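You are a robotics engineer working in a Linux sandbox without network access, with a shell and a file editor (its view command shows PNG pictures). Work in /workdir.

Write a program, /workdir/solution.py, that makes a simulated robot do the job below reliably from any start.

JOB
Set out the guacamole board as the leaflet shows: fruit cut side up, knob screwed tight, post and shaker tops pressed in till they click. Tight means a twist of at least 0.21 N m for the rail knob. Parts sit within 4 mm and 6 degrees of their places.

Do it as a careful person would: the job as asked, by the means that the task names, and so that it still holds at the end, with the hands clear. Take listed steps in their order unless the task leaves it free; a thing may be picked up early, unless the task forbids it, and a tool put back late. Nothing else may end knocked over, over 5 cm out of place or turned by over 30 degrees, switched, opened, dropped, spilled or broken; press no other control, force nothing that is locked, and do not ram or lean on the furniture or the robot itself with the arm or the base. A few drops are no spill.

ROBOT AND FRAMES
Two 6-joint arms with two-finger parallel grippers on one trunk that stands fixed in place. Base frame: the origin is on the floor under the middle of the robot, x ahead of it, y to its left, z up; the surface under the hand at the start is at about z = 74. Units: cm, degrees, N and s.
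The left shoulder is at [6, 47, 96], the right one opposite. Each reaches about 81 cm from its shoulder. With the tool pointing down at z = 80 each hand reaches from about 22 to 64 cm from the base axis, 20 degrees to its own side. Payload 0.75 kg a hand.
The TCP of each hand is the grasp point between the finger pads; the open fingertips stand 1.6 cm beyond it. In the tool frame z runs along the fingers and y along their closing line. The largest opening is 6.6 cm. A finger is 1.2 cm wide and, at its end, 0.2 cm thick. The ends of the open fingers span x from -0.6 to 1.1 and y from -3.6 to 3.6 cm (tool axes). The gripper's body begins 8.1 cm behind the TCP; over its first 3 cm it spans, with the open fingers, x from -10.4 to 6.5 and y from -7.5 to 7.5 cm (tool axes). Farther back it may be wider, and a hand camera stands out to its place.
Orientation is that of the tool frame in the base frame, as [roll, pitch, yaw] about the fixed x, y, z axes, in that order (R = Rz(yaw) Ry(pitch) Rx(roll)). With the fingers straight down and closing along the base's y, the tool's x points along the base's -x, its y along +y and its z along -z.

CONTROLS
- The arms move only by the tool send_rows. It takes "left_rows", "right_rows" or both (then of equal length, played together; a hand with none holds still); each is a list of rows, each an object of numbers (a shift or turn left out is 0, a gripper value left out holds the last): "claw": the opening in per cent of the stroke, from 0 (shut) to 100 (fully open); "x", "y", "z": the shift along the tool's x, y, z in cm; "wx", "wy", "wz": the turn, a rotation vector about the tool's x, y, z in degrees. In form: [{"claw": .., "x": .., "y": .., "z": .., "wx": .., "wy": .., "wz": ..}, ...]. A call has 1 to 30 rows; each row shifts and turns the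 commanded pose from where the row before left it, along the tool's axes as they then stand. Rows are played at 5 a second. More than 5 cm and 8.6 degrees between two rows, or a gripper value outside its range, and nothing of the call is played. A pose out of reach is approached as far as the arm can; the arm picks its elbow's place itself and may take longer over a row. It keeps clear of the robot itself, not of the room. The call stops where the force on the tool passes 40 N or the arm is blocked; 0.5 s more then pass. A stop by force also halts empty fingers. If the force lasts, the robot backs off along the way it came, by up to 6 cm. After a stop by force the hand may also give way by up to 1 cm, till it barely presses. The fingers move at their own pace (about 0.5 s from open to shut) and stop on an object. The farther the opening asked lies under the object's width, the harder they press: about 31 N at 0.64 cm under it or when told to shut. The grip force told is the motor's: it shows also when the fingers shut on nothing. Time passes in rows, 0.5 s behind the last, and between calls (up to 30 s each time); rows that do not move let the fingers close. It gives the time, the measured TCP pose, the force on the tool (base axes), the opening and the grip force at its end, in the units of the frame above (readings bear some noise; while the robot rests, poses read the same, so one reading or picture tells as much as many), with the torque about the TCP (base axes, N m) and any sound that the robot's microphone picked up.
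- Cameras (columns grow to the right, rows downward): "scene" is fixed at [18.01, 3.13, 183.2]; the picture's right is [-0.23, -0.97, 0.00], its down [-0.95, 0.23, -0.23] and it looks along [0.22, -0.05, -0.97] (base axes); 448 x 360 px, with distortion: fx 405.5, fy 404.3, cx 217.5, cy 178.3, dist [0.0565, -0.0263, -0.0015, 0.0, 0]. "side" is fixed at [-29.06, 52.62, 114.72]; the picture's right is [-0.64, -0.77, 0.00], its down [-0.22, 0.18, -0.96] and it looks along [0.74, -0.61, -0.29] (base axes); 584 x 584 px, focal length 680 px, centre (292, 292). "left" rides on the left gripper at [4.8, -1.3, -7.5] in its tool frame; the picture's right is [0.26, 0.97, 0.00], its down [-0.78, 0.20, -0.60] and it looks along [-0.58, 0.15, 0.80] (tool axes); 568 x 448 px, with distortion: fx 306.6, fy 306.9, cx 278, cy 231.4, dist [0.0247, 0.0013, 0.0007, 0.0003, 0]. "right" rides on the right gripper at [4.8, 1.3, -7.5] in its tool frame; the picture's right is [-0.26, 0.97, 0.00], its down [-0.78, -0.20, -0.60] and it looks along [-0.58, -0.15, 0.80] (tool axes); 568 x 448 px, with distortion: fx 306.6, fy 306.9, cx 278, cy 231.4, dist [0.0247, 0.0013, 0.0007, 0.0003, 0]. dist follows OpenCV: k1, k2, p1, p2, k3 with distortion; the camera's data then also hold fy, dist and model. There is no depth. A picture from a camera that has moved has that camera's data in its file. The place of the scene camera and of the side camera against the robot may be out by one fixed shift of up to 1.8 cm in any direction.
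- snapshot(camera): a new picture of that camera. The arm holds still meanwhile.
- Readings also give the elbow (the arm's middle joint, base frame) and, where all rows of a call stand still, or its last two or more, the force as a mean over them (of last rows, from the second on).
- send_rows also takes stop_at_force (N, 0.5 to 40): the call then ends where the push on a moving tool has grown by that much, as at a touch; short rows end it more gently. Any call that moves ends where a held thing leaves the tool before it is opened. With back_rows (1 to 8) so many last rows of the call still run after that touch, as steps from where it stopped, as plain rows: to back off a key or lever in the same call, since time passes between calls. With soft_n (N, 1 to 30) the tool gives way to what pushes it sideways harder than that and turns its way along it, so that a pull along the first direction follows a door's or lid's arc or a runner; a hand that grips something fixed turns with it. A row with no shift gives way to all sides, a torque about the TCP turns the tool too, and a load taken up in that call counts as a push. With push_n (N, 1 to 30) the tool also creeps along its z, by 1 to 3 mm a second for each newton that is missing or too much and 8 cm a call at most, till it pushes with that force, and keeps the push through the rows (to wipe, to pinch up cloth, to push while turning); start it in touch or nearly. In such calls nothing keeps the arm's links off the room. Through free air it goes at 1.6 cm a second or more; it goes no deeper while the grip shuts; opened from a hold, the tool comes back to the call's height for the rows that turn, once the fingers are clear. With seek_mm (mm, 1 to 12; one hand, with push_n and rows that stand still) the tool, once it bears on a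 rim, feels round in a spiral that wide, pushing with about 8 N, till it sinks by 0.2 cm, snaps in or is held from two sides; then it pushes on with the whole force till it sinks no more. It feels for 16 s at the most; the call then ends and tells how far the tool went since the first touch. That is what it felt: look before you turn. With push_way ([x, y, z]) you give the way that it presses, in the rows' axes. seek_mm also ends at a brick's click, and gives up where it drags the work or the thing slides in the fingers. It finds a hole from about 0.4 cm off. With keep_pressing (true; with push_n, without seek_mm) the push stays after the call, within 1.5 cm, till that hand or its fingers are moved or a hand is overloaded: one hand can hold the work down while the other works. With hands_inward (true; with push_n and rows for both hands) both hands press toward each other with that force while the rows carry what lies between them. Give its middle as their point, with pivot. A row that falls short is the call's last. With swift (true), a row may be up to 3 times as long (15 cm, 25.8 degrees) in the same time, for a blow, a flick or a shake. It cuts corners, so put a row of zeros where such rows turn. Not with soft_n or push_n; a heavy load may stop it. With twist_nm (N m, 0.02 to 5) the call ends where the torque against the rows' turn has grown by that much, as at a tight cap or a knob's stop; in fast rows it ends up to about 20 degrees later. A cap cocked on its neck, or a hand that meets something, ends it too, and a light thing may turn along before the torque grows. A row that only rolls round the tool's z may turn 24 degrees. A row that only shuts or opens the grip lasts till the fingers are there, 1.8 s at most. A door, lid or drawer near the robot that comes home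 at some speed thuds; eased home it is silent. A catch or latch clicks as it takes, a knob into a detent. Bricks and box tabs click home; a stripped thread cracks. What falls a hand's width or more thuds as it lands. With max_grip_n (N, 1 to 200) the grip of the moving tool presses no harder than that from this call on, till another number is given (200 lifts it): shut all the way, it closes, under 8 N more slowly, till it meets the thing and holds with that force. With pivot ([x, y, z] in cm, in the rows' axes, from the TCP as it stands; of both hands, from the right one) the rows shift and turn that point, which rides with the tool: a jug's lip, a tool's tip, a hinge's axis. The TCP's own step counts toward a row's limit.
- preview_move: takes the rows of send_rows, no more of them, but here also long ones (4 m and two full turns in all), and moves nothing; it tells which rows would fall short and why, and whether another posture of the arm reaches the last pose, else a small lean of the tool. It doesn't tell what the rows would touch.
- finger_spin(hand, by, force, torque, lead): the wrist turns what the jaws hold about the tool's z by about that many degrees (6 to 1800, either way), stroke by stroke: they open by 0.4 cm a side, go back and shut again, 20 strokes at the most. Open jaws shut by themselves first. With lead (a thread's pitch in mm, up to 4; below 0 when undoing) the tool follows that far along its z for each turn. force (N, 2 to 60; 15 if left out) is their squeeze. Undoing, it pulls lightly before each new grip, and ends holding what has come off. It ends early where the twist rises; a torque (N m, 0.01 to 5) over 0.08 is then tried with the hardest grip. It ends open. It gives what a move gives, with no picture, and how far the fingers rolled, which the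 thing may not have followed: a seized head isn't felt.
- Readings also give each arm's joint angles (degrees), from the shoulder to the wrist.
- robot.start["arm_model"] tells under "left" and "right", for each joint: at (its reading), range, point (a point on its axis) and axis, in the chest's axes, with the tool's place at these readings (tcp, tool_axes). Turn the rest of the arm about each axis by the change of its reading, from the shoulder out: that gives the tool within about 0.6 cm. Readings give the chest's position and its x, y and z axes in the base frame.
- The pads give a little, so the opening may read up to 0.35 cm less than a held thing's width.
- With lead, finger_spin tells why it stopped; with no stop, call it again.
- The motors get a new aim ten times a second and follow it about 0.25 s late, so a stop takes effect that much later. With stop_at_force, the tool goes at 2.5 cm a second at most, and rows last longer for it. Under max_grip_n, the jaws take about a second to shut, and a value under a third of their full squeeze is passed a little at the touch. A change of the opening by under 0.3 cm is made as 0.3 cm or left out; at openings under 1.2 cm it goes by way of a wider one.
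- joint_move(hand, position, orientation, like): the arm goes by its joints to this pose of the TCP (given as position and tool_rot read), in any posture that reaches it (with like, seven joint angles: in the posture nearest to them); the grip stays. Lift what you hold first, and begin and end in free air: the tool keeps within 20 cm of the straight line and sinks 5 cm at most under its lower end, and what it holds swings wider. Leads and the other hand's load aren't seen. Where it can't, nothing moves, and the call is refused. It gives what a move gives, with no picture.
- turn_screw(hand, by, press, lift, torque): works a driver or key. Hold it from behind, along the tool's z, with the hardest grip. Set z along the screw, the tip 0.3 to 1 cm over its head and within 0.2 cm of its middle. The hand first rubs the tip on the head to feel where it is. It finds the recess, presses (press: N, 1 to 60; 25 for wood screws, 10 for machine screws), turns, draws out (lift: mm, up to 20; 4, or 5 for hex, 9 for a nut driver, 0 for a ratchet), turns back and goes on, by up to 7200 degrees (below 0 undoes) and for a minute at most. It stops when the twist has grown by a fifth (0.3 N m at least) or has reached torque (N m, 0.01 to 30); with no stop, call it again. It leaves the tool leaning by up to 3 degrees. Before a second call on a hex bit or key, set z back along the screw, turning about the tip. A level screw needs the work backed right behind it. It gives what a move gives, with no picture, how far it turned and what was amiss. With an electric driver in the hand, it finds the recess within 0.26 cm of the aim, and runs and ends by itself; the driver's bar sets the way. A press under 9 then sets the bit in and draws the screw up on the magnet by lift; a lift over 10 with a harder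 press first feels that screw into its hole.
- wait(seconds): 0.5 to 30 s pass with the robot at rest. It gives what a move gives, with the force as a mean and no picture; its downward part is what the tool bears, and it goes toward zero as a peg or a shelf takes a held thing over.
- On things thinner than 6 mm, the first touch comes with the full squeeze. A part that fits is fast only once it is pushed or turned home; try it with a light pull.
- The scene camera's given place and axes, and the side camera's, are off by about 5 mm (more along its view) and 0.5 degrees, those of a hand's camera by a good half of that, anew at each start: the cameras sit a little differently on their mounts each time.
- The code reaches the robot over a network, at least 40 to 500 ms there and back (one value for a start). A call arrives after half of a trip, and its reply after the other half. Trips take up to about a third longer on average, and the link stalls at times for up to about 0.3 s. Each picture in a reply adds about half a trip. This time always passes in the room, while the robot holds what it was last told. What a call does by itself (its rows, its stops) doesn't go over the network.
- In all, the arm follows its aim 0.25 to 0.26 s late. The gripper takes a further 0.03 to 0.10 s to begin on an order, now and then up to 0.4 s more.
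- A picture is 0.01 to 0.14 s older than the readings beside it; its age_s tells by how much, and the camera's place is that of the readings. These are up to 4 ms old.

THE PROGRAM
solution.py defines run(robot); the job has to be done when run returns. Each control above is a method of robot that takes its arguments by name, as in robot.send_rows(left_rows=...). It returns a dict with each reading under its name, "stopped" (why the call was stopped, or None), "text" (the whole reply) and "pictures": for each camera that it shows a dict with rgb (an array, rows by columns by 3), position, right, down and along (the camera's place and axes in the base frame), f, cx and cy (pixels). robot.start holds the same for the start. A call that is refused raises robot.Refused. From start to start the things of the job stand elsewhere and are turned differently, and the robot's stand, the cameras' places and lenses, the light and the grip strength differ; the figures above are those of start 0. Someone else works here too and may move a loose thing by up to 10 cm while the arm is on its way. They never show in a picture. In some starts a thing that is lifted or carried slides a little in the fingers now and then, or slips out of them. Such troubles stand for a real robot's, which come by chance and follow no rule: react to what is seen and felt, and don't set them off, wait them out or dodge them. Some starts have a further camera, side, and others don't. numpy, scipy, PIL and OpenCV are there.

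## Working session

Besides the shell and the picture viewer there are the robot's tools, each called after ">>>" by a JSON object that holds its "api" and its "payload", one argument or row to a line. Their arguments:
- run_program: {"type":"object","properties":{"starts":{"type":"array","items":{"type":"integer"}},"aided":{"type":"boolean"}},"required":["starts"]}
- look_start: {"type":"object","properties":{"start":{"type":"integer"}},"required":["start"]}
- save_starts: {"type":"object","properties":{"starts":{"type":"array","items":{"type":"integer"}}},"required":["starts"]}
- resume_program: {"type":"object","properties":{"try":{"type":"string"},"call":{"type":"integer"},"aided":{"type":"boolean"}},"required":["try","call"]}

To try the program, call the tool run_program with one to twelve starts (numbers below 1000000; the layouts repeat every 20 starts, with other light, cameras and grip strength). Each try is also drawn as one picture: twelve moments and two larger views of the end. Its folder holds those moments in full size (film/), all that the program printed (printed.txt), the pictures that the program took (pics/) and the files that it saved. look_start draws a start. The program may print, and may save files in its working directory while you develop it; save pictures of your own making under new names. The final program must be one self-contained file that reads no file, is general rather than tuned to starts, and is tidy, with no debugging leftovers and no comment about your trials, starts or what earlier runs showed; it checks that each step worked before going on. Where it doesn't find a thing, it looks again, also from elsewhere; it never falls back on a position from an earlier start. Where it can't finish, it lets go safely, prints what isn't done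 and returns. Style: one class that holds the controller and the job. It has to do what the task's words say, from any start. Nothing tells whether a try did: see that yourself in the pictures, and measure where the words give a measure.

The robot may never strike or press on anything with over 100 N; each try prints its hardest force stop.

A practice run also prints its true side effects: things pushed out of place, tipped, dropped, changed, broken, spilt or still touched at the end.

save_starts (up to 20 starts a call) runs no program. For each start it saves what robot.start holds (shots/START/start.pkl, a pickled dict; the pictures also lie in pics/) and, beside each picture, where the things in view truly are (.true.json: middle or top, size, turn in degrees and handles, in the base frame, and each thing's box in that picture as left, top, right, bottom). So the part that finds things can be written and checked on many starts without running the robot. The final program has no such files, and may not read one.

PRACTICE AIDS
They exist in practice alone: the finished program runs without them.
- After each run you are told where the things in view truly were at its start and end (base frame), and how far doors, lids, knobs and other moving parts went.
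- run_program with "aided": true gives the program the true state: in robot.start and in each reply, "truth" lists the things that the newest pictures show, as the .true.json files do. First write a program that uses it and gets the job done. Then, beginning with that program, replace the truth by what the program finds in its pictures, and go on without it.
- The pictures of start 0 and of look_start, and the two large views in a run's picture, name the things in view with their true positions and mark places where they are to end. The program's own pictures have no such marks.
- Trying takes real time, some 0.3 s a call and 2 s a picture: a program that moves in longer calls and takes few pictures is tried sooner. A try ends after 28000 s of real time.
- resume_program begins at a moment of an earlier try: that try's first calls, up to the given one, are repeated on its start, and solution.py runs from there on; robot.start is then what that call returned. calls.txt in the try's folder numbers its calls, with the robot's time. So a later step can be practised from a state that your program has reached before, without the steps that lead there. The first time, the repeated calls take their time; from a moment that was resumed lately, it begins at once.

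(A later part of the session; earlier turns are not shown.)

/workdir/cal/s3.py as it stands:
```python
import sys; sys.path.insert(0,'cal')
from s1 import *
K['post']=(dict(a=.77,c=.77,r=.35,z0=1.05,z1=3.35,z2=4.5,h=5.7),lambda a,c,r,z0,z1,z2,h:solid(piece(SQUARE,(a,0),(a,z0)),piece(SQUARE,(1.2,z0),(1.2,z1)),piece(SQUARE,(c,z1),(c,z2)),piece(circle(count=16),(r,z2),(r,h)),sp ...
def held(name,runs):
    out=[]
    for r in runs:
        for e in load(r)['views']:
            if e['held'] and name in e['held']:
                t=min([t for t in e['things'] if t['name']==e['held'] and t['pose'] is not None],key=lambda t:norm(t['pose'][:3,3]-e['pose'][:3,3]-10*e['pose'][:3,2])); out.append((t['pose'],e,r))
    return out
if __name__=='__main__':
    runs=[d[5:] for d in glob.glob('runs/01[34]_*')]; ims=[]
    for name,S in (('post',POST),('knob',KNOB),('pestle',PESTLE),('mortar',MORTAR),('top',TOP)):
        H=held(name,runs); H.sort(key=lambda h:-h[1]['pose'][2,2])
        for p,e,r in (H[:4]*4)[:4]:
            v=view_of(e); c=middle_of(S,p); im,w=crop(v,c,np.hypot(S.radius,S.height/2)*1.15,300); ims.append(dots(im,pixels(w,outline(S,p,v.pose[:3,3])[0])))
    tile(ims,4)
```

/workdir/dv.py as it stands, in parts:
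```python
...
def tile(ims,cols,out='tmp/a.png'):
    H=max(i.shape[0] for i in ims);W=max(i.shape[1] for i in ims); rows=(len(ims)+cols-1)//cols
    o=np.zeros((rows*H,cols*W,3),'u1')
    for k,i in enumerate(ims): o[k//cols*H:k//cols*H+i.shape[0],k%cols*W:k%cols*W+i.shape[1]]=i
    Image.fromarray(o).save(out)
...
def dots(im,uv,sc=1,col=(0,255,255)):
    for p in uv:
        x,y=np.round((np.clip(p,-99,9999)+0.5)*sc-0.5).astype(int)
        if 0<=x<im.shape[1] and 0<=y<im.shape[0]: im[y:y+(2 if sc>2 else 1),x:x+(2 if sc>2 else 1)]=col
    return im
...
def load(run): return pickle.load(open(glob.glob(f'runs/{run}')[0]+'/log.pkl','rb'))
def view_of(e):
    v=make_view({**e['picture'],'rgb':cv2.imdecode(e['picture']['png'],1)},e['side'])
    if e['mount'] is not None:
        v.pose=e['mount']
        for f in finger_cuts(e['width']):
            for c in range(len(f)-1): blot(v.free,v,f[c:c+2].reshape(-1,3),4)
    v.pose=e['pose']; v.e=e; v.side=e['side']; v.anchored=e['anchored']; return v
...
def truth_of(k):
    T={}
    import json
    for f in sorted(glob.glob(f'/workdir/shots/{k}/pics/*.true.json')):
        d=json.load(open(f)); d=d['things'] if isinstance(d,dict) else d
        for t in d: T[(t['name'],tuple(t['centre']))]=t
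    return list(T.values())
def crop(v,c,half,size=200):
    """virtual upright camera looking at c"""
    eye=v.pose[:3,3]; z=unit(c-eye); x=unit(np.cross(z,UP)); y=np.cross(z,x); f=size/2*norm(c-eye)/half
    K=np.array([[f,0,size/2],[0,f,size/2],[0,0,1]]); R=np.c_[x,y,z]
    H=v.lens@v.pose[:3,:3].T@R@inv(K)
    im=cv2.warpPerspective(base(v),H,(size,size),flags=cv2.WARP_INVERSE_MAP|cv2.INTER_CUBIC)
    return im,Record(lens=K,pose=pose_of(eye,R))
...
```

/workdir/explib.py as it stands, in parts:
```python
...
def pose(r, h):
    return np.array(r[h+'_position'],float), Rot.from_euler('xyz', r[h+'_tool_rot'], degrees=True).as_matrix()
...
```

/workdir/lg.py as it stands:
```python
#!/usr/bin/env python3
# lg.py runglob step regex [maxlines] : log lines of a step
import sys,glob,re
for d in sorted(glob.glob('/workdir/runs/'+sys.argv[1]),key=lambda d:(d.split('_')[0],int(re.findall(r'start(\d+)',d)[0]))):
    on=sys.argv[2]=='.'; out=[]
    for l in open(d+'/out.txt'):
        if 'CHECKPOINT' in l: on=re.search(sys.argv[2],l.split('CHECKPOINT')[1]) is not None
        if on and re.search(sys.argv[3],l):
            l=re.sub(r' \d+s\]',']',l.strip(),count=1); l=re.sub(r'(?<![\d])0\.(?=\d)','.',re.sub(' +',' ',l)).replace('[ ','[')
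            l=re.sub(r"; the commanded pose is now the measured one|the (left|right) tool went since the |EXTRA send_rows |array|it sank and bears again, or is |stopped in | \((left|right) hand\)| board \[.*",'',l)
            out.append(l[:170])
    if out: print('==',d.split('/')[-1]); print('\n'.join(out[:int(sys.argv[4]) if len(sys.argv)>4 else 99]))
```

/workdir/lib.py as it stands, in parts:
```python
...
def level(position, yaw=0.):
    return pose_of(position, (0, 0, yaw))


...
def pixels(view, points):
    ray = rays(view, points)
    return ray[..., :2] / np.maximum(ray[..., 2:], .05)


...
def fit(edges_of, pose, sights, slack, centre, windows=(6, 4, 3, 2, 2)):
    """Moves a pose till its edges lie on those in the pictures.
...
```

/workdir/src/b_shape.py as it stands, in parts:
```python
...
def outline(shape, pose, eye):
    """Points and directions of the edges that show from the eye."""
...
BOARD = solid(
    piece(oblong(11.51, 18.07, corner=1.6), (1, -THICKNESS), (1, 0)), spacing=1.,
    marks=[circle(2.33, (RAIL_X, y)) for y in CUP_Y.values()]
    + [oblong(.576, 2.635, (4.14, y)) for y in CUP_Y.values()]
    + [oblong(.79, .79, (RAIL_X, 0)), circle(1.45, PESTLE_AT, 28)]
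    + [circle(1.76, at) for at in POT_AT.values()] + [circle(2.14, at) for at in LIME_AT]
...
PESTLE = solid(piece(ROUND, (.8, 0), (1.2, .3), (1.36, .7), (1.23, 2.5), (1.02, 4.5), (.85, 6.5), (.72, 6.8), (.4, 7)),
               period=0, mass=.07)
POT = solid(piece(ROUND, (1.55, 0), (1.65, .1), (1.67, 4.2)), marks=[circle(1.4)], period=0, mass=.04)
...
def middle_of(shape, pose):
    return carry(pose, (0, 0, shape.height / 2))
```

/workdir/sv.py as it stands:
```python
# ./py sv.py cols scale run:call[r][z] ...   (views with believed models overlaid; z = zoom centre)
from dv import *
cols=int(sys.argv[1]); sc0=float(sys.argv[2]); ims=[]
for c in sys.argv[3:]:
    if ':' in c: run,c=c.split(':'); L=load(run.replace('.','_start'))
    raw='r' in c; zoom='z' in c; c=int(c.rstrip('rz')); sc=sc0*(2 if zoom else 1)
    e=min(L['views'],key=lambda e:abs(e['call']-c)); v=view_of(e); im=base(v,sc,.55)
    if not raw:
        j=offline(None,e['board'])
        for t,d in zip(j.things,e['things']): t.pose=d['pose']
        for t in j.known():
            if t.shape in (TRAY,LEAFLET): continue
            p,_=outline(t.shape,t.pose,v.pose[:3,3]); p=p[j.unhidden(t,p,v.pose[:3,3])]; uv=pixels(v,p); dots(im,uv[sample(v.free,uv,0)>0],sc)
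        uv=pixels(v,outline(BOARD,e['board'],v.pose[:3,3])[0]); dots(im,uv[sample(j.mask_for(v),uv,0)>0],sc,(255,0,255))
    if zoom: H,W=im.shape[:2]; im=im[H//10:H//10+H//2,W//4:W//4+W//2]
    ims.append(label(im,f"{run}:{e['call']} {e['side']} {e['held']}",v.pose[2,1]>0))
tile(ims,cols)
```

```bash
cd /workdir && ./lg.py '017_start2[01]' 'mortar|pestle|pot|top' 'LEG|entered|seen \[|EXTRA|SET|TROUBLE|DONE|STOPPED|closed|search|pressed' 120
```

```text
== 017_start20
[40] LEG mortar left True lean 19.74 [.14 .87]
[46] closed 1.21 32.30 [-.19 .09 -.28 .54 .58 5.19]
[55] entered [.08 -.18 1.33 -.1 .36 .13]
[56] {'first touch': [-.03, -.16, .03]} ([.12, .14, .07], [-5.5, 8.5, 6.0])
[58] seen [.24 -.47 1.27 .04 .34 -2.56]
[68] entered [-.21 .08 1.25 .92 1.33 .18]
[69] {'first touch': [.05, .19, .01]} ([.15, .09, .04], [-4.4, 7.6, 6.6])
[71] seen [-.02 .68 1.23 2.17 1.09 1.7 ]
[81] entered [.1 .04 1.29 .44 .32 .46]
[82] {'first touch': [-.46, .28, -.06]} ([-.24, -.03, -.14], [1.2, -1.8, 1.5])
[84] seen [-.19 .76 1.27 1.53 -.39 1.37]
[91] entered [.14 -.19 1.27 .04 .16 .09]
[92] {'first touch': [-.56, .25, -.96], 'row 2': 'held from two sides'} ([-.05, -.11, .15], [-.5, -.1, 3.7])
[94] seen [-.26 .3 .32 1.58 -.06 1.29]
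[97] SET mortar True True [-.26 .23 .41 0. 0. .6 ]
[102] DONE mortar True
[103] LEG pestle right True lean .00 [.01 .26]
[109] closed 1.96 32.70 [.06 -.01 .1 .07 -.2 .4 ]
[118] entered [.31 .06 1.44 -2.17 -.16 .09]
[119] {'first touch': [.53, -.09, .01]} ([-.09, .16, .0], [-6.9, -4.4, 11.5])
[121] seen [.46 .04 1.51 -1.55 4.6 -.58]
[130] entered [-.29 .06 .44 -.01 1.29 -1.08]
[132] seen [-.14 .03 .49 -.74 -.71 -1.36]
[137] entered [-.35 .05 .46 -.64 1.2 -1.03]
[138] {'first touch': [.06, -.05, -.01]} ([-.01, -.04, -.06], [-3.6, -2.8, 6.8])
[140] seen [-.14 .06 .5 -.44 -.19 -.38]
[147] entered [-.3 .07 .45 -.26 1.01 -.45]
[148] {'first touch': [.05, -.04, -.01]} ([-.05, -.03, -.05], [-4.0, -2.4, 7.1])
[150] seen [-.15 .07 .53 -.18 -.72 -.06]
[151] TROUBLE the pestle did not go in
[171] search pestle [(.7, .66), (.63, .59), (.58, .67)] [47.29 -46.62 77.12]
[171] DONE pestle False
[172] LEG salt pot right True lean .00 [.01 .09]
[178] closed 3.29 32.60 [.07 -.09 -.01 -.38 .06 .73]
[183] entered [-.08 -.14 .4 -.37 .25 -.02]
[185] seen [.03 -.04 .2 .49 -1.2 -.07]
[188] SET salt pot True True [-.13 -.14 .41 0. 0. -.11]
[192] DONE salt pot True
[193] LEG pepper pot right True lean .00 [.01 .06]
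[199] closed 3.29 32.70 [-.01 -.03 -.15 .15 .22 .26]
[206] entered [-.12 -.12 .41 -.86 .43 -.31]
[208] seen [-.01 .23 .1 2.44 .25 -.34]
[211] SET pepper pot True True [-.07 -.01 .22 0. 0. -.36]
[211] DONE pepper pot True
[212] LEG shaker top right True lean 5.00 [.24 .04]
[217] closed 3.29 33.10 [-.04 .01 .02 .07 -.2 .61]
[222] entered [-.07 -.01 .31 -1.18 2.14 -.17]
[224] seen [-.12 .06 .32 -.07 2.75 -.09]
[225] {'heard': 'snap'} ([-.06, -.07, -.01], [1.5, -.5, 19.8])
[225] pressed 24 [1.5, -.5, 19.8] [-.08 .12 .12 .11 -.08 -.05]
[229] SET shaker top True True [-.12 -.03 .37 -0. 0. .84]
[233] DONE shaker top True
[234] LEG shaker top right True lean .00 [.03 .05]
[240] closed 3.33 32.60 [-.1 -.12 .01 -.08 -.33 1.2 ]
[246] entered [-.05 -.01 .43 -.5 1.89 .22]
[247] {'first touch': [.06, -.01, -.08], 'heard': 'snap', 'row 2': 'held from two sides'} ([-.04, .03, -.02], [-.5, .6, 4.6])
[249] seen [-.2 -.07 .34 -.59 4.08 .21]
[252] SET shaker top True True [-.11 -.05 .39 0. 0. .72]
[256] DONE shaker top True
== 017_start21
[41] LEG mortar left True lean 4.94 [.08 .29]
[47] closed 1.41 33.20 [-.22 -.15 -.16 -.12 .33 1.68]
[59] entered [-.2 -.23 1.32 -.02 1.78 .64]
[60] {'first touch': [-.64, -.11, .05]} ([-.15, -.12, -.14], [.6, .2, 1.4])
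[62] seen [-.94 .16 1.32 1.33 1.86 2.54]
[70] entered [.05 -.21 1.3 -.3 .76 -.83]
[71] {'first touch': [.01, -.08, .02]} ([.16, -.07, .18], [-.4, 2.2, 5.8])
[73] seen [-.05 -.13 1.31 -.14 .38 -1.71]
[81] entered [-.11 -.21 1.27 -.06 .87 .32]
[82] {'first touch': [-.31, -.13, .05]} ([-.01, .08, -.09], [-4.9, 5.2, 2.0])
[84] seen [-.62 -.26 1.27 1.25 1.23 -4.07]
[96] entered [.02 -.29 1.28 -.91 1.17 .89]
[97] {'first touch': [-.3, -.31, .02]} ([.0, -.14, .2], [-3.0, 1.8, 5.7])
[99] seen [-.27 -.63 1.3 .12 .36 -5.25]
[100] TROUBLE the mortar did not go in
[115] LEG mortar left True lean .00 [.03 .31]
[121] closed 1.38 32.50 [-.04 .19 .03 2.05 .39 .22]
[122] {'row 6': 'the held thing left the tool'} ([.0, -.06, -.03], [-2.5, 1.4, .7])
[122] STOPPED row 6: the held thing left the tool
[123] TROUBLE the mortar slipped out of the fingers
[132] search mortar [(.64, .8), (.62, .8), (.61, .81)] [52.83 43.16 74.03]
[136] LEG mortar left True lean 4.94 [.12 .28]
[142] closed 1.43 32.90 [-.06 .02 .08 .29 .99 1.03]
[153] entered [-.14 .15 1.18 2.04 -.18 -1.99]
[154] {'first touch': [-.21, .3, -.77], 'row 2': 'held from two sides'} ([-.06, -.09, .02], [-1.2, 1.8, -.9])
[156] seen [-.28 .17 .65 -.58 -.46 -.63]
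[165] entered [-0. .25 .82 1.93 -.16 -1.26]
[166] {'first touch': [-.11, .14, -.79], 'row 2': 'held from two sides'} ([-.14, -.01, -.01], [-1.9, 1.2, -.7])
[168] seen [-.05 .3 .31 .99 -1.25 -.99]
[171] SET mortar True True [-.09 .34 .44 0. 0. -.58]
[176] DONE mortar True
[177] LEG pestle right True lean .00 [.01 .19]
[183] closed 1.98 33.60 [.06 .01 .1 -.17 -.38 -.82]
[190] entered [.24 .14 1.55 -.99 -.42 -.02]
[191] {'first touch': [-.31, -.15, -.2]} ([.24, -.18, -.03], [-.4, 2.6, 4.8])
[193] seen [-.33 .17 1.36 -.01 -.15 .22]
[202] entered [-.13 .02 .55 .22 .33 1.1 ]
[203] {'first touch': [.02, .05, -.05]} ([-.07, .1, .0], [1.8, 1.1, 10.8])
[205] seen [-.13 .09 .56 -.19 .51 1.58]
[215] entered [-.14 .04 .54 .01 .32 1.59]
[216] {'first touch': [.01, .04, -.03]} ([.0, -.02, .05], [3.0, 1.4, 9.1])
[218] seen [-.13 .08 .53 -.28 -.09 1.02]
[225] entered [.24 .16 1.5 .22 .09 .84]
[226] {'first touch': [-.42, -.09, -.2]} ([.05, -.02, -.02], [1.9, 5.7, 7.2])
[228] seen [-.2 .13 1.22 .14 -1.66 .99]
[229] TROUBLE the pestle did not go in
[251] search pestle [(.78, .68), (.68, .69), (.64, .65)] [45.18 -43.04 75.86]
[251] LEG pestle right True lean 55.00 [2.71 3.16]
[257] closed 1.99 33.30 [-.33 -.05 -.11 -.51 .78 -.56]
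[268] entered [.06 -.36 .19 -2.06 -.53 0. ]
[270] seen [.11 -.52 .15 -3.11 -.83 -.32]
[275] entered [.11 -.11 .86 -.01 .58 -1.02]
[276] {'first touch': [-.11, -.17, -.78], 'row 2': 'held from two sides'} ([-.04, -.01, -.03], [.9, .4, 1.5])
[278] seen [.12 -.46 .07 -.48 -.29 -1.11]
[283] entered [.05 -.14 .87 -.16 .65 -1.5 ]
[284] {'first touch': [-.01, .16, -.71], 'row 2': 'held from two sides'} ([-.06, -.06, -.01], [1.0, -.1, 1.2])
[286] seen [-.06 .15 .17 5.6 3.23 -2.11]
[289] SET pestle True True [.23 -.85 .44 -0. -0. -1.36]
[293] DONE pestle True
[294] LEG salt pot right True lean .00 [.01 .07]
[300] closed 3.30 33.40 [-.07 -.06 .01 -.04 -.05 .1 ]
[306] entered [.05 .16 1.34 .26 .62 -.26]
[307] {'first touch': [-.17, -.4, -.95], 'row 2': 'held from two sides'} ([-.21, .06, -.03], [.7, .5, 4.6])
[309] seen [.02 -0. .34 3.87 -1.83 -.45]
[312] SET salt pot True True [-.15 -.12 .48 0. -0. -.42]
[316] DONE salt pot True
[317] LEG pepper pot right True lean .00 [.01 .05]
[322] closed 3.31 33.00 [.03 -.02 .04 -.06 -.07 -1.12]
[330] entered [-.15 -.08 .43 -.58 1.85 -.26]
[332] seen [.08 -.02 .2 .27 -.68 -.36]
[335] SET pepper pot True True [-.11 -.06 .25 0. 0. -.4 ]
[335] DONE pepper pot True
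[336] LEG shaker top right True lean .00 [.06 .02]
[342] closed 3.33 33.00 [-.1 .09 -.02 -.05 -.2 .45]
[349] entered [-.09 -.01 .29 .05 1.08 .28]
[351] seen [-.13 .02 .26 -.18 1.68 .46]
[352] {'heard': 'snap'} ([.08, .09, -.01], [.4, .5, 19.8])
[352] pressed 24 [.4, .5, 19.8] [-0. .06 .05 -.02 -.13 .08]
[356] SET shaker top True True [-.09 -.03 .12 0. 0. .24]
[356] DONE shaker top True
[357] LEG shaker top right True lean .00 [.04 .04]
[362] closed 3.30 32.80 [-.01 .02 .1 .03 .06 .32]
[367] entered [-.23 .01 .41 -.48 1.11 -.14]
[368] {'first touch': [.0, .03, -.09], 'heard': 'snap', 'row 2': 'held from two sides'} ([.07, -.02, .03], [-.5, .5, 1.5])
[370] seen [-.32 -.02 .39 -1.72 2.9 -.32]
[373] SET shaker top True True [-.07 .02 .34 -0. 0. .62]
[373] DONE shaker top True
```

```bash
cd /workdir && cat dv.py; ls runs/017_start20 runs/017_start20/film; cat runs/017_start20/printed.txt | head -30
```

```text
import sys,pickle,glob; sys.path.insert(0,'/workdir')
from lib import *
import lib
from PIL import Image
def tile(ims,cols,out='tmp/a.png'):
    H=max(i.shape[0] for i in ims);W=max(i.shape[1] for i in ims); rows=(len(ims)+cols-1)//cols
    o=np.zeros((rows*H,cols*W,3),'u1')
    for k,i in enumerate(ims): o[k//cols*H:k//cols*H+i.shape[0],k%cols*W:k%cols*W+i.shape[1]]=i
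    Image.fromarray(o).save(out)
def base(v,sc=1,gamma=.7): return cv2.resize((255*(np.clip(v.rgb,0,255)/255.)**gamma).astype('u1'),None,fx=sc,fy=sc,interpolation=cv2.INTER_CUBIC if sc>=1 else cv2.INTER_AREA)
def dots(im,uv,sc=1,col=(0,255,255)):
    for p in uv:
        x,y=np.round((np.clip(p,-99,9999)+0.5)*sc-0.5).astype(int)
        if 0<=x<im.shape[1] and 0<=y<im.shape[0]: im[y:y+(2 if sc>2 else 1),x:x+(2 if sc>2 else 1)]=col
    return im
def label(im,t,flip=True):
    im=np.ascontiguousarray(im[::-1,::-1] if flip else im); cv2.putText(im,str(t),(3,13),0,.45,(255,255,0)); return im
def load(run): return pickle.load(open(glob.glob(f'runs/{run}')[0]+'/log.pkl','rb'))
def view_of(e):
    v=make_view({**e['picture'],'rgb':cv2.imdecode(e['picture']['png'],1)},e['side'])
    if e['mount'] is not None:
        v.pose=e['mount']
        for f in finger_cuts(e['width']):
            for c in range(len(f)-1): blot(v.free,v,f[c:c+2].reshape(-1,3),4)
    v.pose=e['pose']; v.e=e; v.side=e['side']; v.anchored=e['anchored']; return v
def survey(k):
    L=load(f'{"006" if k<4 else "011" if k<12 else "012"}_start{k}'); E=L['views']
    if len(E)>15: E=E[:7]+E[13:20]+E[-1:]
    return E
def truth_of(k):
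    T={}
    import json
    for f in sorted(glob.glob(f'/workdir/shots/{k}/pics/*.true.json')):
        d=json.load(open(f)); d=d['things'] if isinstance(d,dict) else d
        for t in d: T[(t['name'],tuple(t['centre']))]=t
    return list(T.values())
def crop(v,c,half,size=200):
    """virtual upright camera looking at c"""
    eye=v.pose[:3,3]; z=unit(c-eye); x=unit(np.cross(z,UP)); y=np.cross(z,x); f=size/2*norm(c-eye)/half
    K=np.array([[f,0,size/2],[0,f,size/2],[0,0,1]]); R=np.c_[x,y,z]
    H=v.lens@v.pose[:3,:3].T@R@inv(K)
    im=cv2.warpPerspective(base(v),H,(size,size),flags=cv2.WARP_INVERSE_MAP|cv2.INTER_CUBIC)
    return im,Record(lens=K,pose=pose_of(eye,R))
def visible(v,c,r):
    P=c+r*np.r_[np.eye(3),-np.eye(3)]
    return (sample(v.free,pixels(v,P),0)>0).all()
def truth_list(E):
    T={(t['name'],tuple(np.round(np.array(t['centre'])/2))):t for e in E[:14] for t in (e['truth'] or [])}
    T=list(T.values()); b=[t for t in T if t['name']=='guacamole board'][0]
    return T,b
_cache={}
def layout(k):
    """views moved into the true frame (via the board), truth list"""
    if k not in _cache:
        E=survey(k); T,b=truth_list(E); V=[view_of(e) for e in E]; last=E[13]['board']
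        B=level((*b['centre'][:2],76.35),np.clip(yaw_of(last),b['yaw']+89.7,b['yaw']+90.3))
        j=object.__new__(Job)
        for v in V:
            if v.anchored==False:
                a=Record(side=v.side,held=None,share=slice(3,22) if v.side=='left' else slice(22,41)); v.pose=B@inv(last)@j.modelled(a,v.e['read'],E[13]['errors'])@v.e['mount']
            else: v.pose=B@inv(v.e['board'])@v.pose
        _cache.clear(); _cache[k]=V,T,B
    return _cache[k]

def offline(V,B):
    j=object.__new__(Job); j.things=[Record(name=n,shape=s,paint=p,pose=None,done=False,bad_sightings=[]) for n,s,p in THINGS]; j.wood={}; j.arms=[]
    j.errors=np.r_[B[:2,3],yaw_of(B)]
    return j

def planjob(k):
    P,B,err=pickle.load(open(f'cal/lay{k}.pkl','rb'))
    j=Job(Record(start=pickle.load(open('shots/0/start.pkl','rb')))); j.errors=err.copy(); j.errors[:3]=*B[:2,3],yaw_of(B)
    for t,p in zip(j.things,P):
        t.pose=p if p is None or tilt_of(p)>10 else level(p[:3,3],yaw_of(p))
    j.rail_home=P[3]
    return j
def lean_yaw(T): return round(float(np.degrees(np.arcsin(-T[2,0])))), round(float(np.degrees(np.arctan2(-T[0,1],T[1,1]))))
runs/017_start20:
calls.txt
film
film.png
log.pkl
out.txt
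pics
printed.txt
solution.py

runs/017_start20/film:
00_0s.png
01_22s.png
02_39s.png
03_89s.png
04_112s.png
05_147s.png
06_192s.png
07_243s.png
08_318s.png
09_416s.png
10_466s.png
11_558s.png
```

```bash
cd /workdir && ./lg.py '017_start2[01]' 'mortar|pestle|pot|top' 'seen \[|SET|TRUTH' 120 | cut -c1-120
```

```text
== 017_start20
[40] TRUTH stone mortar [5.39 39.52 .95] foot -2.75 yaw -53.00 tilt 6
[58] seen [.24 -.47 1.27 .04 .34 -2.56]
[58] TRUTH stone mortar [-3.78 -.73 2.95] foot -.05 yaw 231.00 tilt 0
[71] seen [-.02 .68 1.23 2.17 1.09 1.7 ]
[71] TRUTH stone mortar [-3.91 .26 2.85] foot -.35 yaw 236.00 tilt 2
[84] seen [-.19 .76 1.27 1.53 -.39 1.37]
[84] TRUTH stone mortar [-4.11 .36 2.95] foot -.15 yaw 236.00 tilt 2
[94] seen [-.26 .3 .32 1.58 -.06 1.29]
[94] TRUTH stone mortar [-4.2 -.05 1.95] foot -1.15 yaw 238.00 tilt 2
[97] SET mortar True True [-.26 .23 .41 0. 0. .6 ]
[97] TRUTH stone mortar [-4.2 -.05 1.85] foot -1.05 yaw 238.00 tilt 0
[103] TRUTH stone pestle [-.83 -38.95 1.65] foot -1.85 yaw 2.00 tilt 0
[121] seen [.46 .04 1.51 -1.55 4.6 -.58]
[121] TRUTH stone pestle [2.53 -6.42 3.55] foot -.05 yaw -11.00 tilt 5
[132] seen [-.14 .03 .49 -.74 -.71 -1.36]
[132] TRUTH stone pestle [1.62 -6.45 2.55] foot -1.05 yaw -12.00 tilt 1
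[140] seen [-.14 .06 .5 -.44 -.19 -.38]
[140] TRUTH stone pestle [1.72 -6.44 2.55] foot -1.05 yaw -11.00 tilt 1
[150] seen [-.15 .07 .53 -.18 -.72 -.06]
[150] TRUTH stone pestle [1.72 -6.44 2.55] foot -1.05 yaw -10.00 tilt 1
[171] TRUTH stone pestle [-4.29 -38.07 -.15] foot -2.95 yaw -14.00 tilt 106
[172] TRUTH salt pot [.06 -25.11 .25] foot -1.85 yaw 157.00 tilt 0
[185] seen [.03 -.04 .2 .49 -1.2 -.07]
[185] TRUTH salt pot [-2.26 -9.98 1.15] foot -1.05 yaw 209.00 tilt 1
[188] SET salt pot True True [-.13 -.14 .41 0. 0. -.11]
[188] TRUTH salt pot [-2.26 -9.98 1.05] foot -1.05 yaw 209.00 tilt 0
[193] TRUTH pepper pot [1. -31.88 .25] foot -1.85 yaw 98.00 tilt 0
[208] seen [-.01 .23 .1 2.44 .25 -.34]
[208] TRUTH pepper pot [-2.18 -14.98 1.15] foot -1.05 yaw 142.00 tilt 1
[211] SET pepper pot True True [-.07 -.01 .22 0. 0. -.36]
[211] TRUTH pepper pot [-2.19 -14.98 1.05] foot -1.05 yaw 142.00 tilt 0
[224] seen [-.12 .06 .32 -.07 2.75 -.09]
[229] SET shaker top True True [-.12 -.03 .37 -0. 0. .84]
[249] seen [-.2 -.07 .34 -.59 4.08 .21]
[252] SET shaker top True True [-.11 -.05 .39 0. 0. .72]
== 017_start21
[41] TRUTH stone mortar [7.98 42.71 1.05] foot -1.85 yaw 202.00 tilt 0
[62] seen [-.94 .16 1.32 1.33 1.86 2.54]
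[62] TRUTH stone mortar [-4.73 -.23 2.85] foot -.25 yaw 133.00 tilt 2
[73] seen [-.05 -.13 1.31 -.14 .38 -1.71]
[73] TRUTH stone mortar [-3.94 -.39 2.95] foot -.05 yaw 130.00 tilt 0
[84] seen [-.62 -.26 1.27 1.25 1.23 -4.07]
[84] TRUTH stone mortar [-4.46 -.55 2.85] foot -.15 yaw 130.00 tilt 1
[99] seen [-.27 -.63 1.3 .12 .36 -5.25]
[99] TRUTH stone mortar [-4.18 -.87 2.95] foot -.05 yaw 134.00 tilt 0
[115] TRUTH stone mortar [8.71 43.15 1.35] foot -2.35 yaw 216.00 tilt 10
[136] TRUTH stone mortar [13.08 46.42 .75] foot -2.95 yaw 176.00 tilt 6
[156] seen [-.28 .17 .65 -.58 -.46 -.63]
[156] TRUTH stone mortar [-4.32 -.06 1.95] foot -1.15 yaw 119.00 tilt 2
[168] seen [-.05 .3 .31 .99 -1.25 -.99]
[168] TRUTH stone mortar [-4.22 -.07 1.95] foot -1.15 yaw 118.00 tilt 1
[171] SET mortar True True [-.09 .34 .44 0. 0. -.58]
[171] TRUTH stone mortar [-4.21 .03 1.85] foot -1.05 yaw 118.00 tilt 0
[177] TRUTH stone pestle [-3.79 -38.02 1.65] foot -1.85 yaw -4.00 tilt 0
[193] seen [-.33 .17 1.36 -.01 -.15 .22]
[193] TRUTH stone pestle [1.71 -6.35 3.45] foot -.25 yaw -19.00 tilt 7
[205] seen [-.13 .09 .56 -.19 .51 1.58]
[205] TRUTH stone pestle [1.6 -6.45 2.55] foot -1.05 yaw -19.00 tilt 0
[218] seen [-.13 .08 .53 -.28 -.09 1.02]
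[218] TRUTH stone pestle [1.6 -6.45 2.55] foot -1.05 yaw -19.00 tilt 0
[228] seen [-.2 .13 1.22 .14 -1.66 .99]
[228] TRUTH stone pestle [1.6 -6.45 3.35] foot -.35 yaw -18.00 tilt 8
[251] TRUTH stone pestle [2.54 -39.12 -.65] foot -2.35 yaw -4.00 tilt 95
[270] seen [.11 -.52 .15 -3.11 -.83 -.32]
[270] TRUTH stone pestle [1.52 -6.24 2.55] foot -1.05 yaw 109.00 tilt 4
[278] seen [.12 -.46 .07 -.48 -.29 -1.11]
[278] TRUTH stone pestle [1.51 -6.34 2.55] foot -1.05 yaw 110.00 tilt 1
[286] seen [-.06 .15 .17 5.6 3.23 -2.11]
[286] TRUTH stone pestle [1.54 -5.94 2.65] foot -1.05 yaw 110.00 tilt 8
[289] SET pestle True True [.23 -.85 .44 -0. -0. -1.36]
[289] TRUTH stone pestle [1.6 -6.45 2.45] foot -1.05 yaw 111.00 tilt 0
[294] TRUTH salt pot [-2.59 -25.27 .25] foot -1.85 yaw -4.00 tilt 0
[309] seen [.02 -0. .34 3.87 -1.83 -.45]
[309] TRUTH salt pot [-2.3 -10.05 1.15] foot -1.05 yaw 40.00 tilt 3
[312] SET salt pot True True [-.15 -.12 .48 0. -0. -.42]
[312] TRUTH salt pot [-2.29 -9.95 1.05] foot -1.05 yaw 41.00 tilt 0
[317] TRUTH pepper pot [-3.09 -31.65 .25] foot -1.85 yaw -4.00 tilt 0
[332] seen [.08 -.02 .2 .27 -.68 -.36]
[332] TRUTH pepper pot [-2.28 -14.97 1.15] foot -1.05 yaw 49.00 tilt 2
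[335] SET pepper pot True True [-.11 -.06 .25 0. 0. -.4 ]
[335] TRUTH pepper pot [-2.28 -14.97 1.05] foot -1.05 yaw 48.00 tilt 0
[351] seen [-.13 .02 .26 -.18 1.68 .46]
[356] SET shaker top True True [-.09 -.03 .12 0. 0. .24]
[370] seen [-.32 -.02 .39 -1.72 2.9 -.32]
[373] SET shaker top True True [-.07 .02 .34 -0. 0. .62]
```

```bash
cd /workdir && ./lg.py '017_start[0157]' 'post|rail|knob' 'LEG|entered|seen \[|SET|TRUTH' 120 | cut -c1-120 | grep -v '^\[[0-9]*\] TRUTH.*\[-*[0-9.]* -*[0-9][0-9]\.' | head -80
```

```text
== 017_start0
[36] LEG post left False lean 25.00 [.56 .38]
[49] SET post False True [-.06 .09 .2 0. -0. -.39]
[49] TRUTH rail post [-4.72 6.34 2.85] foot -.05 yaw 136.00 tilt 0
[49] TRUTH rail post [-4.72 6.34 2.85] foot -.05 yaw 136.00 tilt 0
[49] LEG post right True lean 25.00 [.33 1.23]
[65] entered [-.16 -.01 .62 .59 .31 -.46]
[67] seen [-.16 .03 .21 .57 .97 -.18]
[67] TRUTH rail post [7.81 -.03 2.05] foot -.85 yaw 89.00 tilt 1
[72] SET post True True [-.15 .03 .2 0. -0. -.69]
[72] TRUTH rail post [7.81 -.03 1.85] foot -.95 yaw 89.00 tilt 0
[73] TRUTH cup rail [-19.18 -.85 -1.75] foot -2.35 yaw 2.00 tilt 0
[73] LEG rail right True lean 25.00 [.96 1.07]
[85] entered [-.08 -.02 .8 -.17 -.6 -.17]
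[88] seen [-.07 -.14 .23 1.02 -.66 1.71]
[88] TRUTH cup rail [7.71 -.14 3.05] foot 2.15 yaw 182.00 tilt 1
[91] SET rail True True [-.06 -.01 .11 -0. -0. 1.37]
[91] TRUTH cup rail [7.81 -.04 2.95] foot 2.35 yaw 181.00 tilt 0
[92] LEG knob right True lean 35.00 [1.72 .94]
[106] entered [-.12 -.12 .26 -1.47 1.72 .92]
[109] seen [-.1 -.03 .24 -1.35 2.21 -1.97]
[109] TRUTH rail knob [8. .07 6.15] foot 4.25 yaw -58.00 tilt 2
[112] SET knob True True [-.19 -.06 .24 -.74 1.56 -2.11]
[112] TRUTH rail knob [7.81 -.04 6.15] foot 4.25 yaw -59.00 tilt 0
== 017_start1
[36] LEG post left True lean 35.00 [1.13 2.28]
[48] entered [.07 .03 1.1 -.09 -1.12 .1 ]
[51] seen [.01 .13 .2 -.16 -.44 -.03]
[51] TRUTH rail post [7.82 -.01 2.05] foot -.85 yaw 90.00 tilt 1
[56] SET post True True [-.02 .1 .11 -0. 0. -.15]
[56] TRUTH rail post [7.82 -.01 1.85] foot -.95 yaw 90.00 tilt 0
[57] TRUTH cup rail [-18.32 .44 -1.75] foot -2.35 yaw -4.00 tilt 0
[57] LEG rail right True lean 20.00 [.87 .79]
[71] entered [-.02 -.03 .69 -.53 -1.6 .92]
[73] seen [-0. -0. .23 -.42 -1.63 1.1 ]
[73] TRUTH cup rail [7.82 -.01 3.05] foot 2.35 yaw 182.00 tilt 1
[76] SET rail True True [0. .02 -.01 -0. -0. 1.84]
[76] TRUTH cup rail [7.82 -.01 2.85] foot 2.25 yaw 182.00 tilt 0
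[77] LEG knob left True lean 30.00 [1.12 .94]
[89] entered [-.12 .05 .13 .78 .28 -.08]
[91] seen [-.21 .15 .12 .34 .4 -.1 ]
[91] TRUTH rail knob [7.82 -.01 5.95] foot 4.15 yaw -66.00 tilt 0
[94] SET knob True True [-.17 .07 .13 0. 0. -.36]
[94] TRUTH rail knob [7.82 -.01 5.95] foot 4.15 yaw -66.00 tilt 0
== 017_start5
[36] LEG post left False lean 15.00 [.25 .32]
[50] SET post False True [.04 -.29 .24 0. -0. -.79]
[50] TRUTH rail post [-8.64 3.93 2.85] foot -.05 yaw 139.00 tilt 0
[50] TRUTH rail post [-8.64 3.93 2.85] foot -.05 yaw 139.00 tilt 0
[50] LEG post right True lean 20.00 [.22 1.16]
[64] entered [-.03 .05 1.05 0. -.26 .3 ]
[67] seen [-.14 .01 .25 .09 .89 .56]
[67] TRUTH rail post [7.73 -.09 2.05] foot -.85 yaw 91.00 tilt 1
[72] SET post True True [-.11 .02 .16 -0. -0. .32]
[72] TRUTH rail post [7.72 .01 1.85] foot -.95 yaw 91.00 tilt 0
[73] TRUTH cup rail [-19.09 -4.72 -1.75] foot -2.35 yaw 3.00 tilt 0
[73] LEG rail right True lean 20.00 [.81 1. ]
[83] entered [-.03 -.05 .5 -.36 -.23 .07]
[85] seen [-.08 -.03 .02 -.48 -.13 .2 ]
[85] TRUTH cup rail [7.73 -.09 2.85] foot 2.05 yaw 181.00 tilt 1
[88] SET rail True True [-.06 -.02 -.05 -0. -0. .16]
[88] TRUTH cup rail [7.72 .01 2.85] foot 2.25 yaw 181.00 tilt 0
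[89] LEG knob right True lean 35.00 [1.59 .97]
[101] entered [-.17 -.08 .11 -1.42 1.64 -.3 ]
[103] seen [-.2 -.1 .15 -.38 .68 -.28]
[103] TRUTH rail knob [7.82 .01 5.95] foot 4.15 yaw 36.00 tilt 0
[106] SET knob True True [-.21 -.09 .21 0. -0. -.33]
[106] TRUTH rail knob [7.82 .01 6.05] foot 4.15 yaw 37.00 tilt 0
== 017_start7
[36] LEG post left True lean 50.00 [5.98 8.78]
[47] entered [-.12 .09 .34 .72 -.15 .11]
[49] seen [-.07 .06 .16 .64 -.05 .13]
[49] TRUTH rail post [7.8 -.03 2.05] foot -.85 yaw 180.00 tilt 1
[54] SET post True True [-.19 .17 .21 0. -0. -.4 ]
[54] TRUTH rail post [7.8 -.03 1.85] foot -.95 yaw 180.00 tilt 0
[55] TRUTH cup rail [-18.47 -3.06 -1.75] foot -2.35 yaw 1.00 tilt 0
[55] LEG rail right True lean 30.00 [3.1 4.28]
[66] entered [-.11 -.06 .64 -1. -.81 -.15]
[68] seen [-.01 -.03 .14 -.38 -1.68 -.69]
[68] TRUTH cup rail [7.7 -.13 3.05] foot 2.35 yaw -1.00 tilt 1
```

```bash
cd /workdir && ./py sv.py 2 1.6 017.20:132 185 188 224
```

```text
(no output)
```

View /workdir/tmp/a.png

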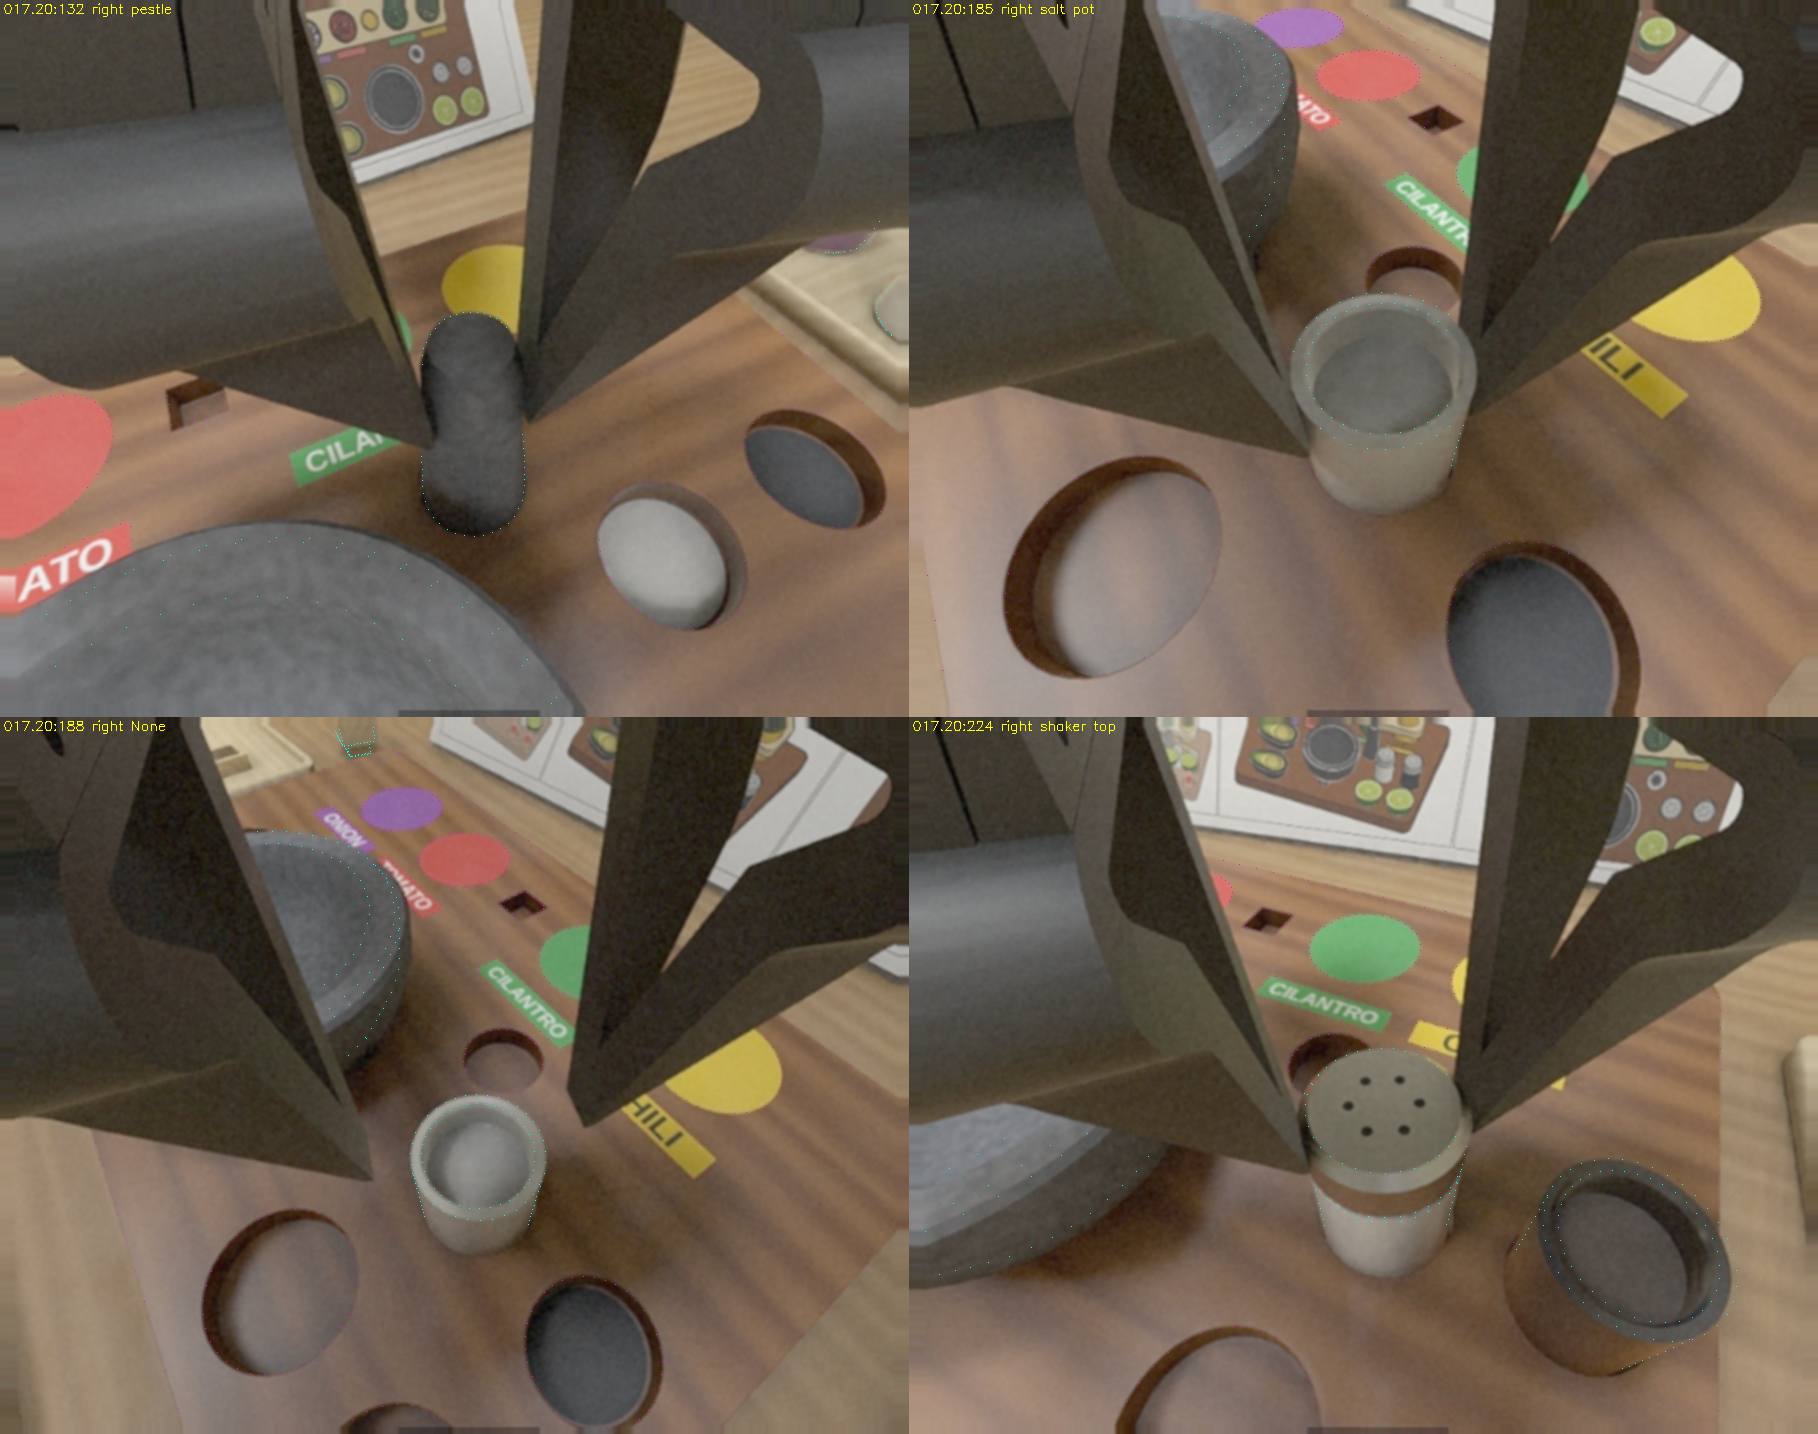

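```bash
cd /workdir && cat > /tmp/t.py <<'E'
from dv import *
S={}
for k in range(20):
    for t in truth_of(k):
        if t.get('tilt',0)<1: S.setdefault(t['name'],[]).append([*t['size'],t['foot_top_z'][1]-t['foot_top_z'][0],t['foot_top_z'][0],t['centre'][2]])
for n,x in S.items():
    if len(x)>8: print(n,len(x),np.mean(x,0),np.min(x,0)[:3],np.max(x,0)[:3])
E
./py /tmp/t.py; cat cal/s4.py
```

```text
guacamole board 20 [36.  23.   2.4  2.3 74.  75.2] [36.  23.   2.4] [36.  23.   2.4]
cup rail 20 [28.   5.8  1.2  1.2 74.  74.6] [28.   5.8  1.2] [28.   5.8  1.2]
onion cup 20 [ 4.3   4.3   5.2   5.2  74.25 76.85] [4.3 4.3 5.2] [4.3 4.3 5.2]
tomato cup 20 [ 4.3  4.3  5.2  5.2 74.5 77.1] [4.3 4.3 5.2] [4.3 4.3 5.2]
cilantro cup 20 [ 4.3  4.3  5.2  5.2 74.5 77.1] [4.3 4.3 5.2] [4.3 4.3 5.2]
chili cup 20 [ 4.3   4.3   5.2   5.2  74.22 76.82] [4.3 4.3 5.2] [4.3 4.3 5.2]
stone pestle 20 [ 2.7  2.7  7.   7.  74.5 78. ] [2.7 2.7 7. ] [2.7 2.7 7. ]
halved avocado 40 [ 7.9  5.5  2.7  2.7 74.5 75.9] [7.9 5.5 2.7] [7.9 5.5 2.7]
halved lime 38 [ 5.1  5.1  2.7  2.7 74.5 75.8] [5.1 5.1 2.7] [5.1 5.1 2.7]
salt pot 20 [ 3.3  3.3  4.2  4.2 74.5 76.6] [3.3 3.3 4.2] [3.3 3.3 4.2]
pepper pot 20 [ 3.3  3.3  4.2  4.2 74.5 76.6] [3.3 3.3 4.2] [3.3 3.3 4.2]
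rail post 14 [ 2.4   2.4   5.7   5.7  74.14 77.04] [2.4 2.4 5.7] [2.4 2.4 5.7]
rail knob 20 [ 2.9  2.9  3.7  3.7 74.5 76.3] [2.9 2.9 3.7] [2.9 2.9 3.7]
stone mortar 14 [10.4 10.4  5.8  5.8 74.5 77.4] [10.4 10.4  5.8] [10.4 10.4  5.8]
import sys; sys.path.insert(0,'cal')
from s3 import *
runs=[d[5:] for d in glob.glob('runs/01[34]_*')]
K['post']=(dict(a=.79,c=.79,r=.35,z0=.9,z1=3.25,z2=4.35,ch=.1,c2=.12),lambda a,c,r,z0,z1,z2,ch,c2:solid(piece(SQUARE,(a-ch,0),(a,ch),(a,z0)),piece(SQUARE,(1.2,z0),(1.2,z1)),piece(SQUARE,(c,z1),(c,z2-c2),(c-c2,z2)),piece(circle(count=16),(r,z2),(r,5.6),(r-.09,5.7)),spacing=.25))
H=held('post',runs); inst=[]
for p,e,r in H:
    v=view_of(e); S=K['post'][1](**K['post'][0]); c=carry(p,(0,0,2.8))
    f=max((fit(lambda q,eye:outline(S,q,eye),shifted(p,dz*UP),[(v,v.free)],[.3,.3,.3,3,3,3],c,(9,6,4,3,2,2)) for dz in (0,.2,.35)),key=lambda f:f.quality)
    inst.append([f.pose,[v],r])
import s1
src=open('cal/s1.py').read().replace("[.4,.4,.03,.1,.1,.01 if sym else 4]","[.2,.2,.2,2,2,2]").replace("__name__=='__main__'","False"); G={'__name__':'x'}; exec(src,G); G['K']['post']=K['post']
S=G['bundle']('post',inst,rounds=6)
ims=[]
for I in inst[:8]:
    v=I[1][0]; im,w=crop(v,carry(I[3],(0,0,2.85)),3.6,330); ims.append(dots(im,pixels(w,outline(S,I[3],v.pose[:3,3])[0])))
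tile(ims,4)
```

```bash
cd /workdir && cat > /tmp/t.py <<'E'
from dv import *
L=load('017_start20'); ims=[]
for c,S,at in ((188,POT,(-2.22,-10.03,-1)),(190,POT,(-2.22,-10.03,-1)),(192,POT,(-2.22,-10.03,-1)),(132,PESTLE,(1.59,-6.43,-1))):
    e=min(L['views'],key=lambda e:abs(e['call']-c)); v=view_of(e); P=e['board']@level(at)
    im,w=crop(v,middle_of(S,P),5.5,700)
    dots(im,pixels(w,outline(S,P,v.pose[:3,3])[0])/3,3)
    dots(im,pixels(w,outline(BOARD,e['board'],v.pose[:3,3])[0])/3,3,(255,0,255)); ims.append(im)
    f=fit(lambda q,eye:outline(S,q,eye),P,[(v,v.free)],[.5,.5,.5,.1,.1,.1],P[:3,3]); print(e['call'],(inv(e['board'])@v.pose)[:3,3],(inv(P)@f.pose)[:3,3],f.quality)
tile(ims,2)
E
./py /tmp/t.py
```

```text
188 [ -5.44 -14.2   14.83] [-0.13 -0.14  0.42] 0.8188096660191039
190 [ -8.89 -22.23  15.95] [-0.27 -0.47  0.5 ] 0.7656532570125973
192 [-13.16  -1.64  15.95] [-0.41  0.27  0.47] 0.7592625602391
132 [-3.36 -3.94 12.77] [-0.15  0.07  0.4 ] 0.8485537839669879
```

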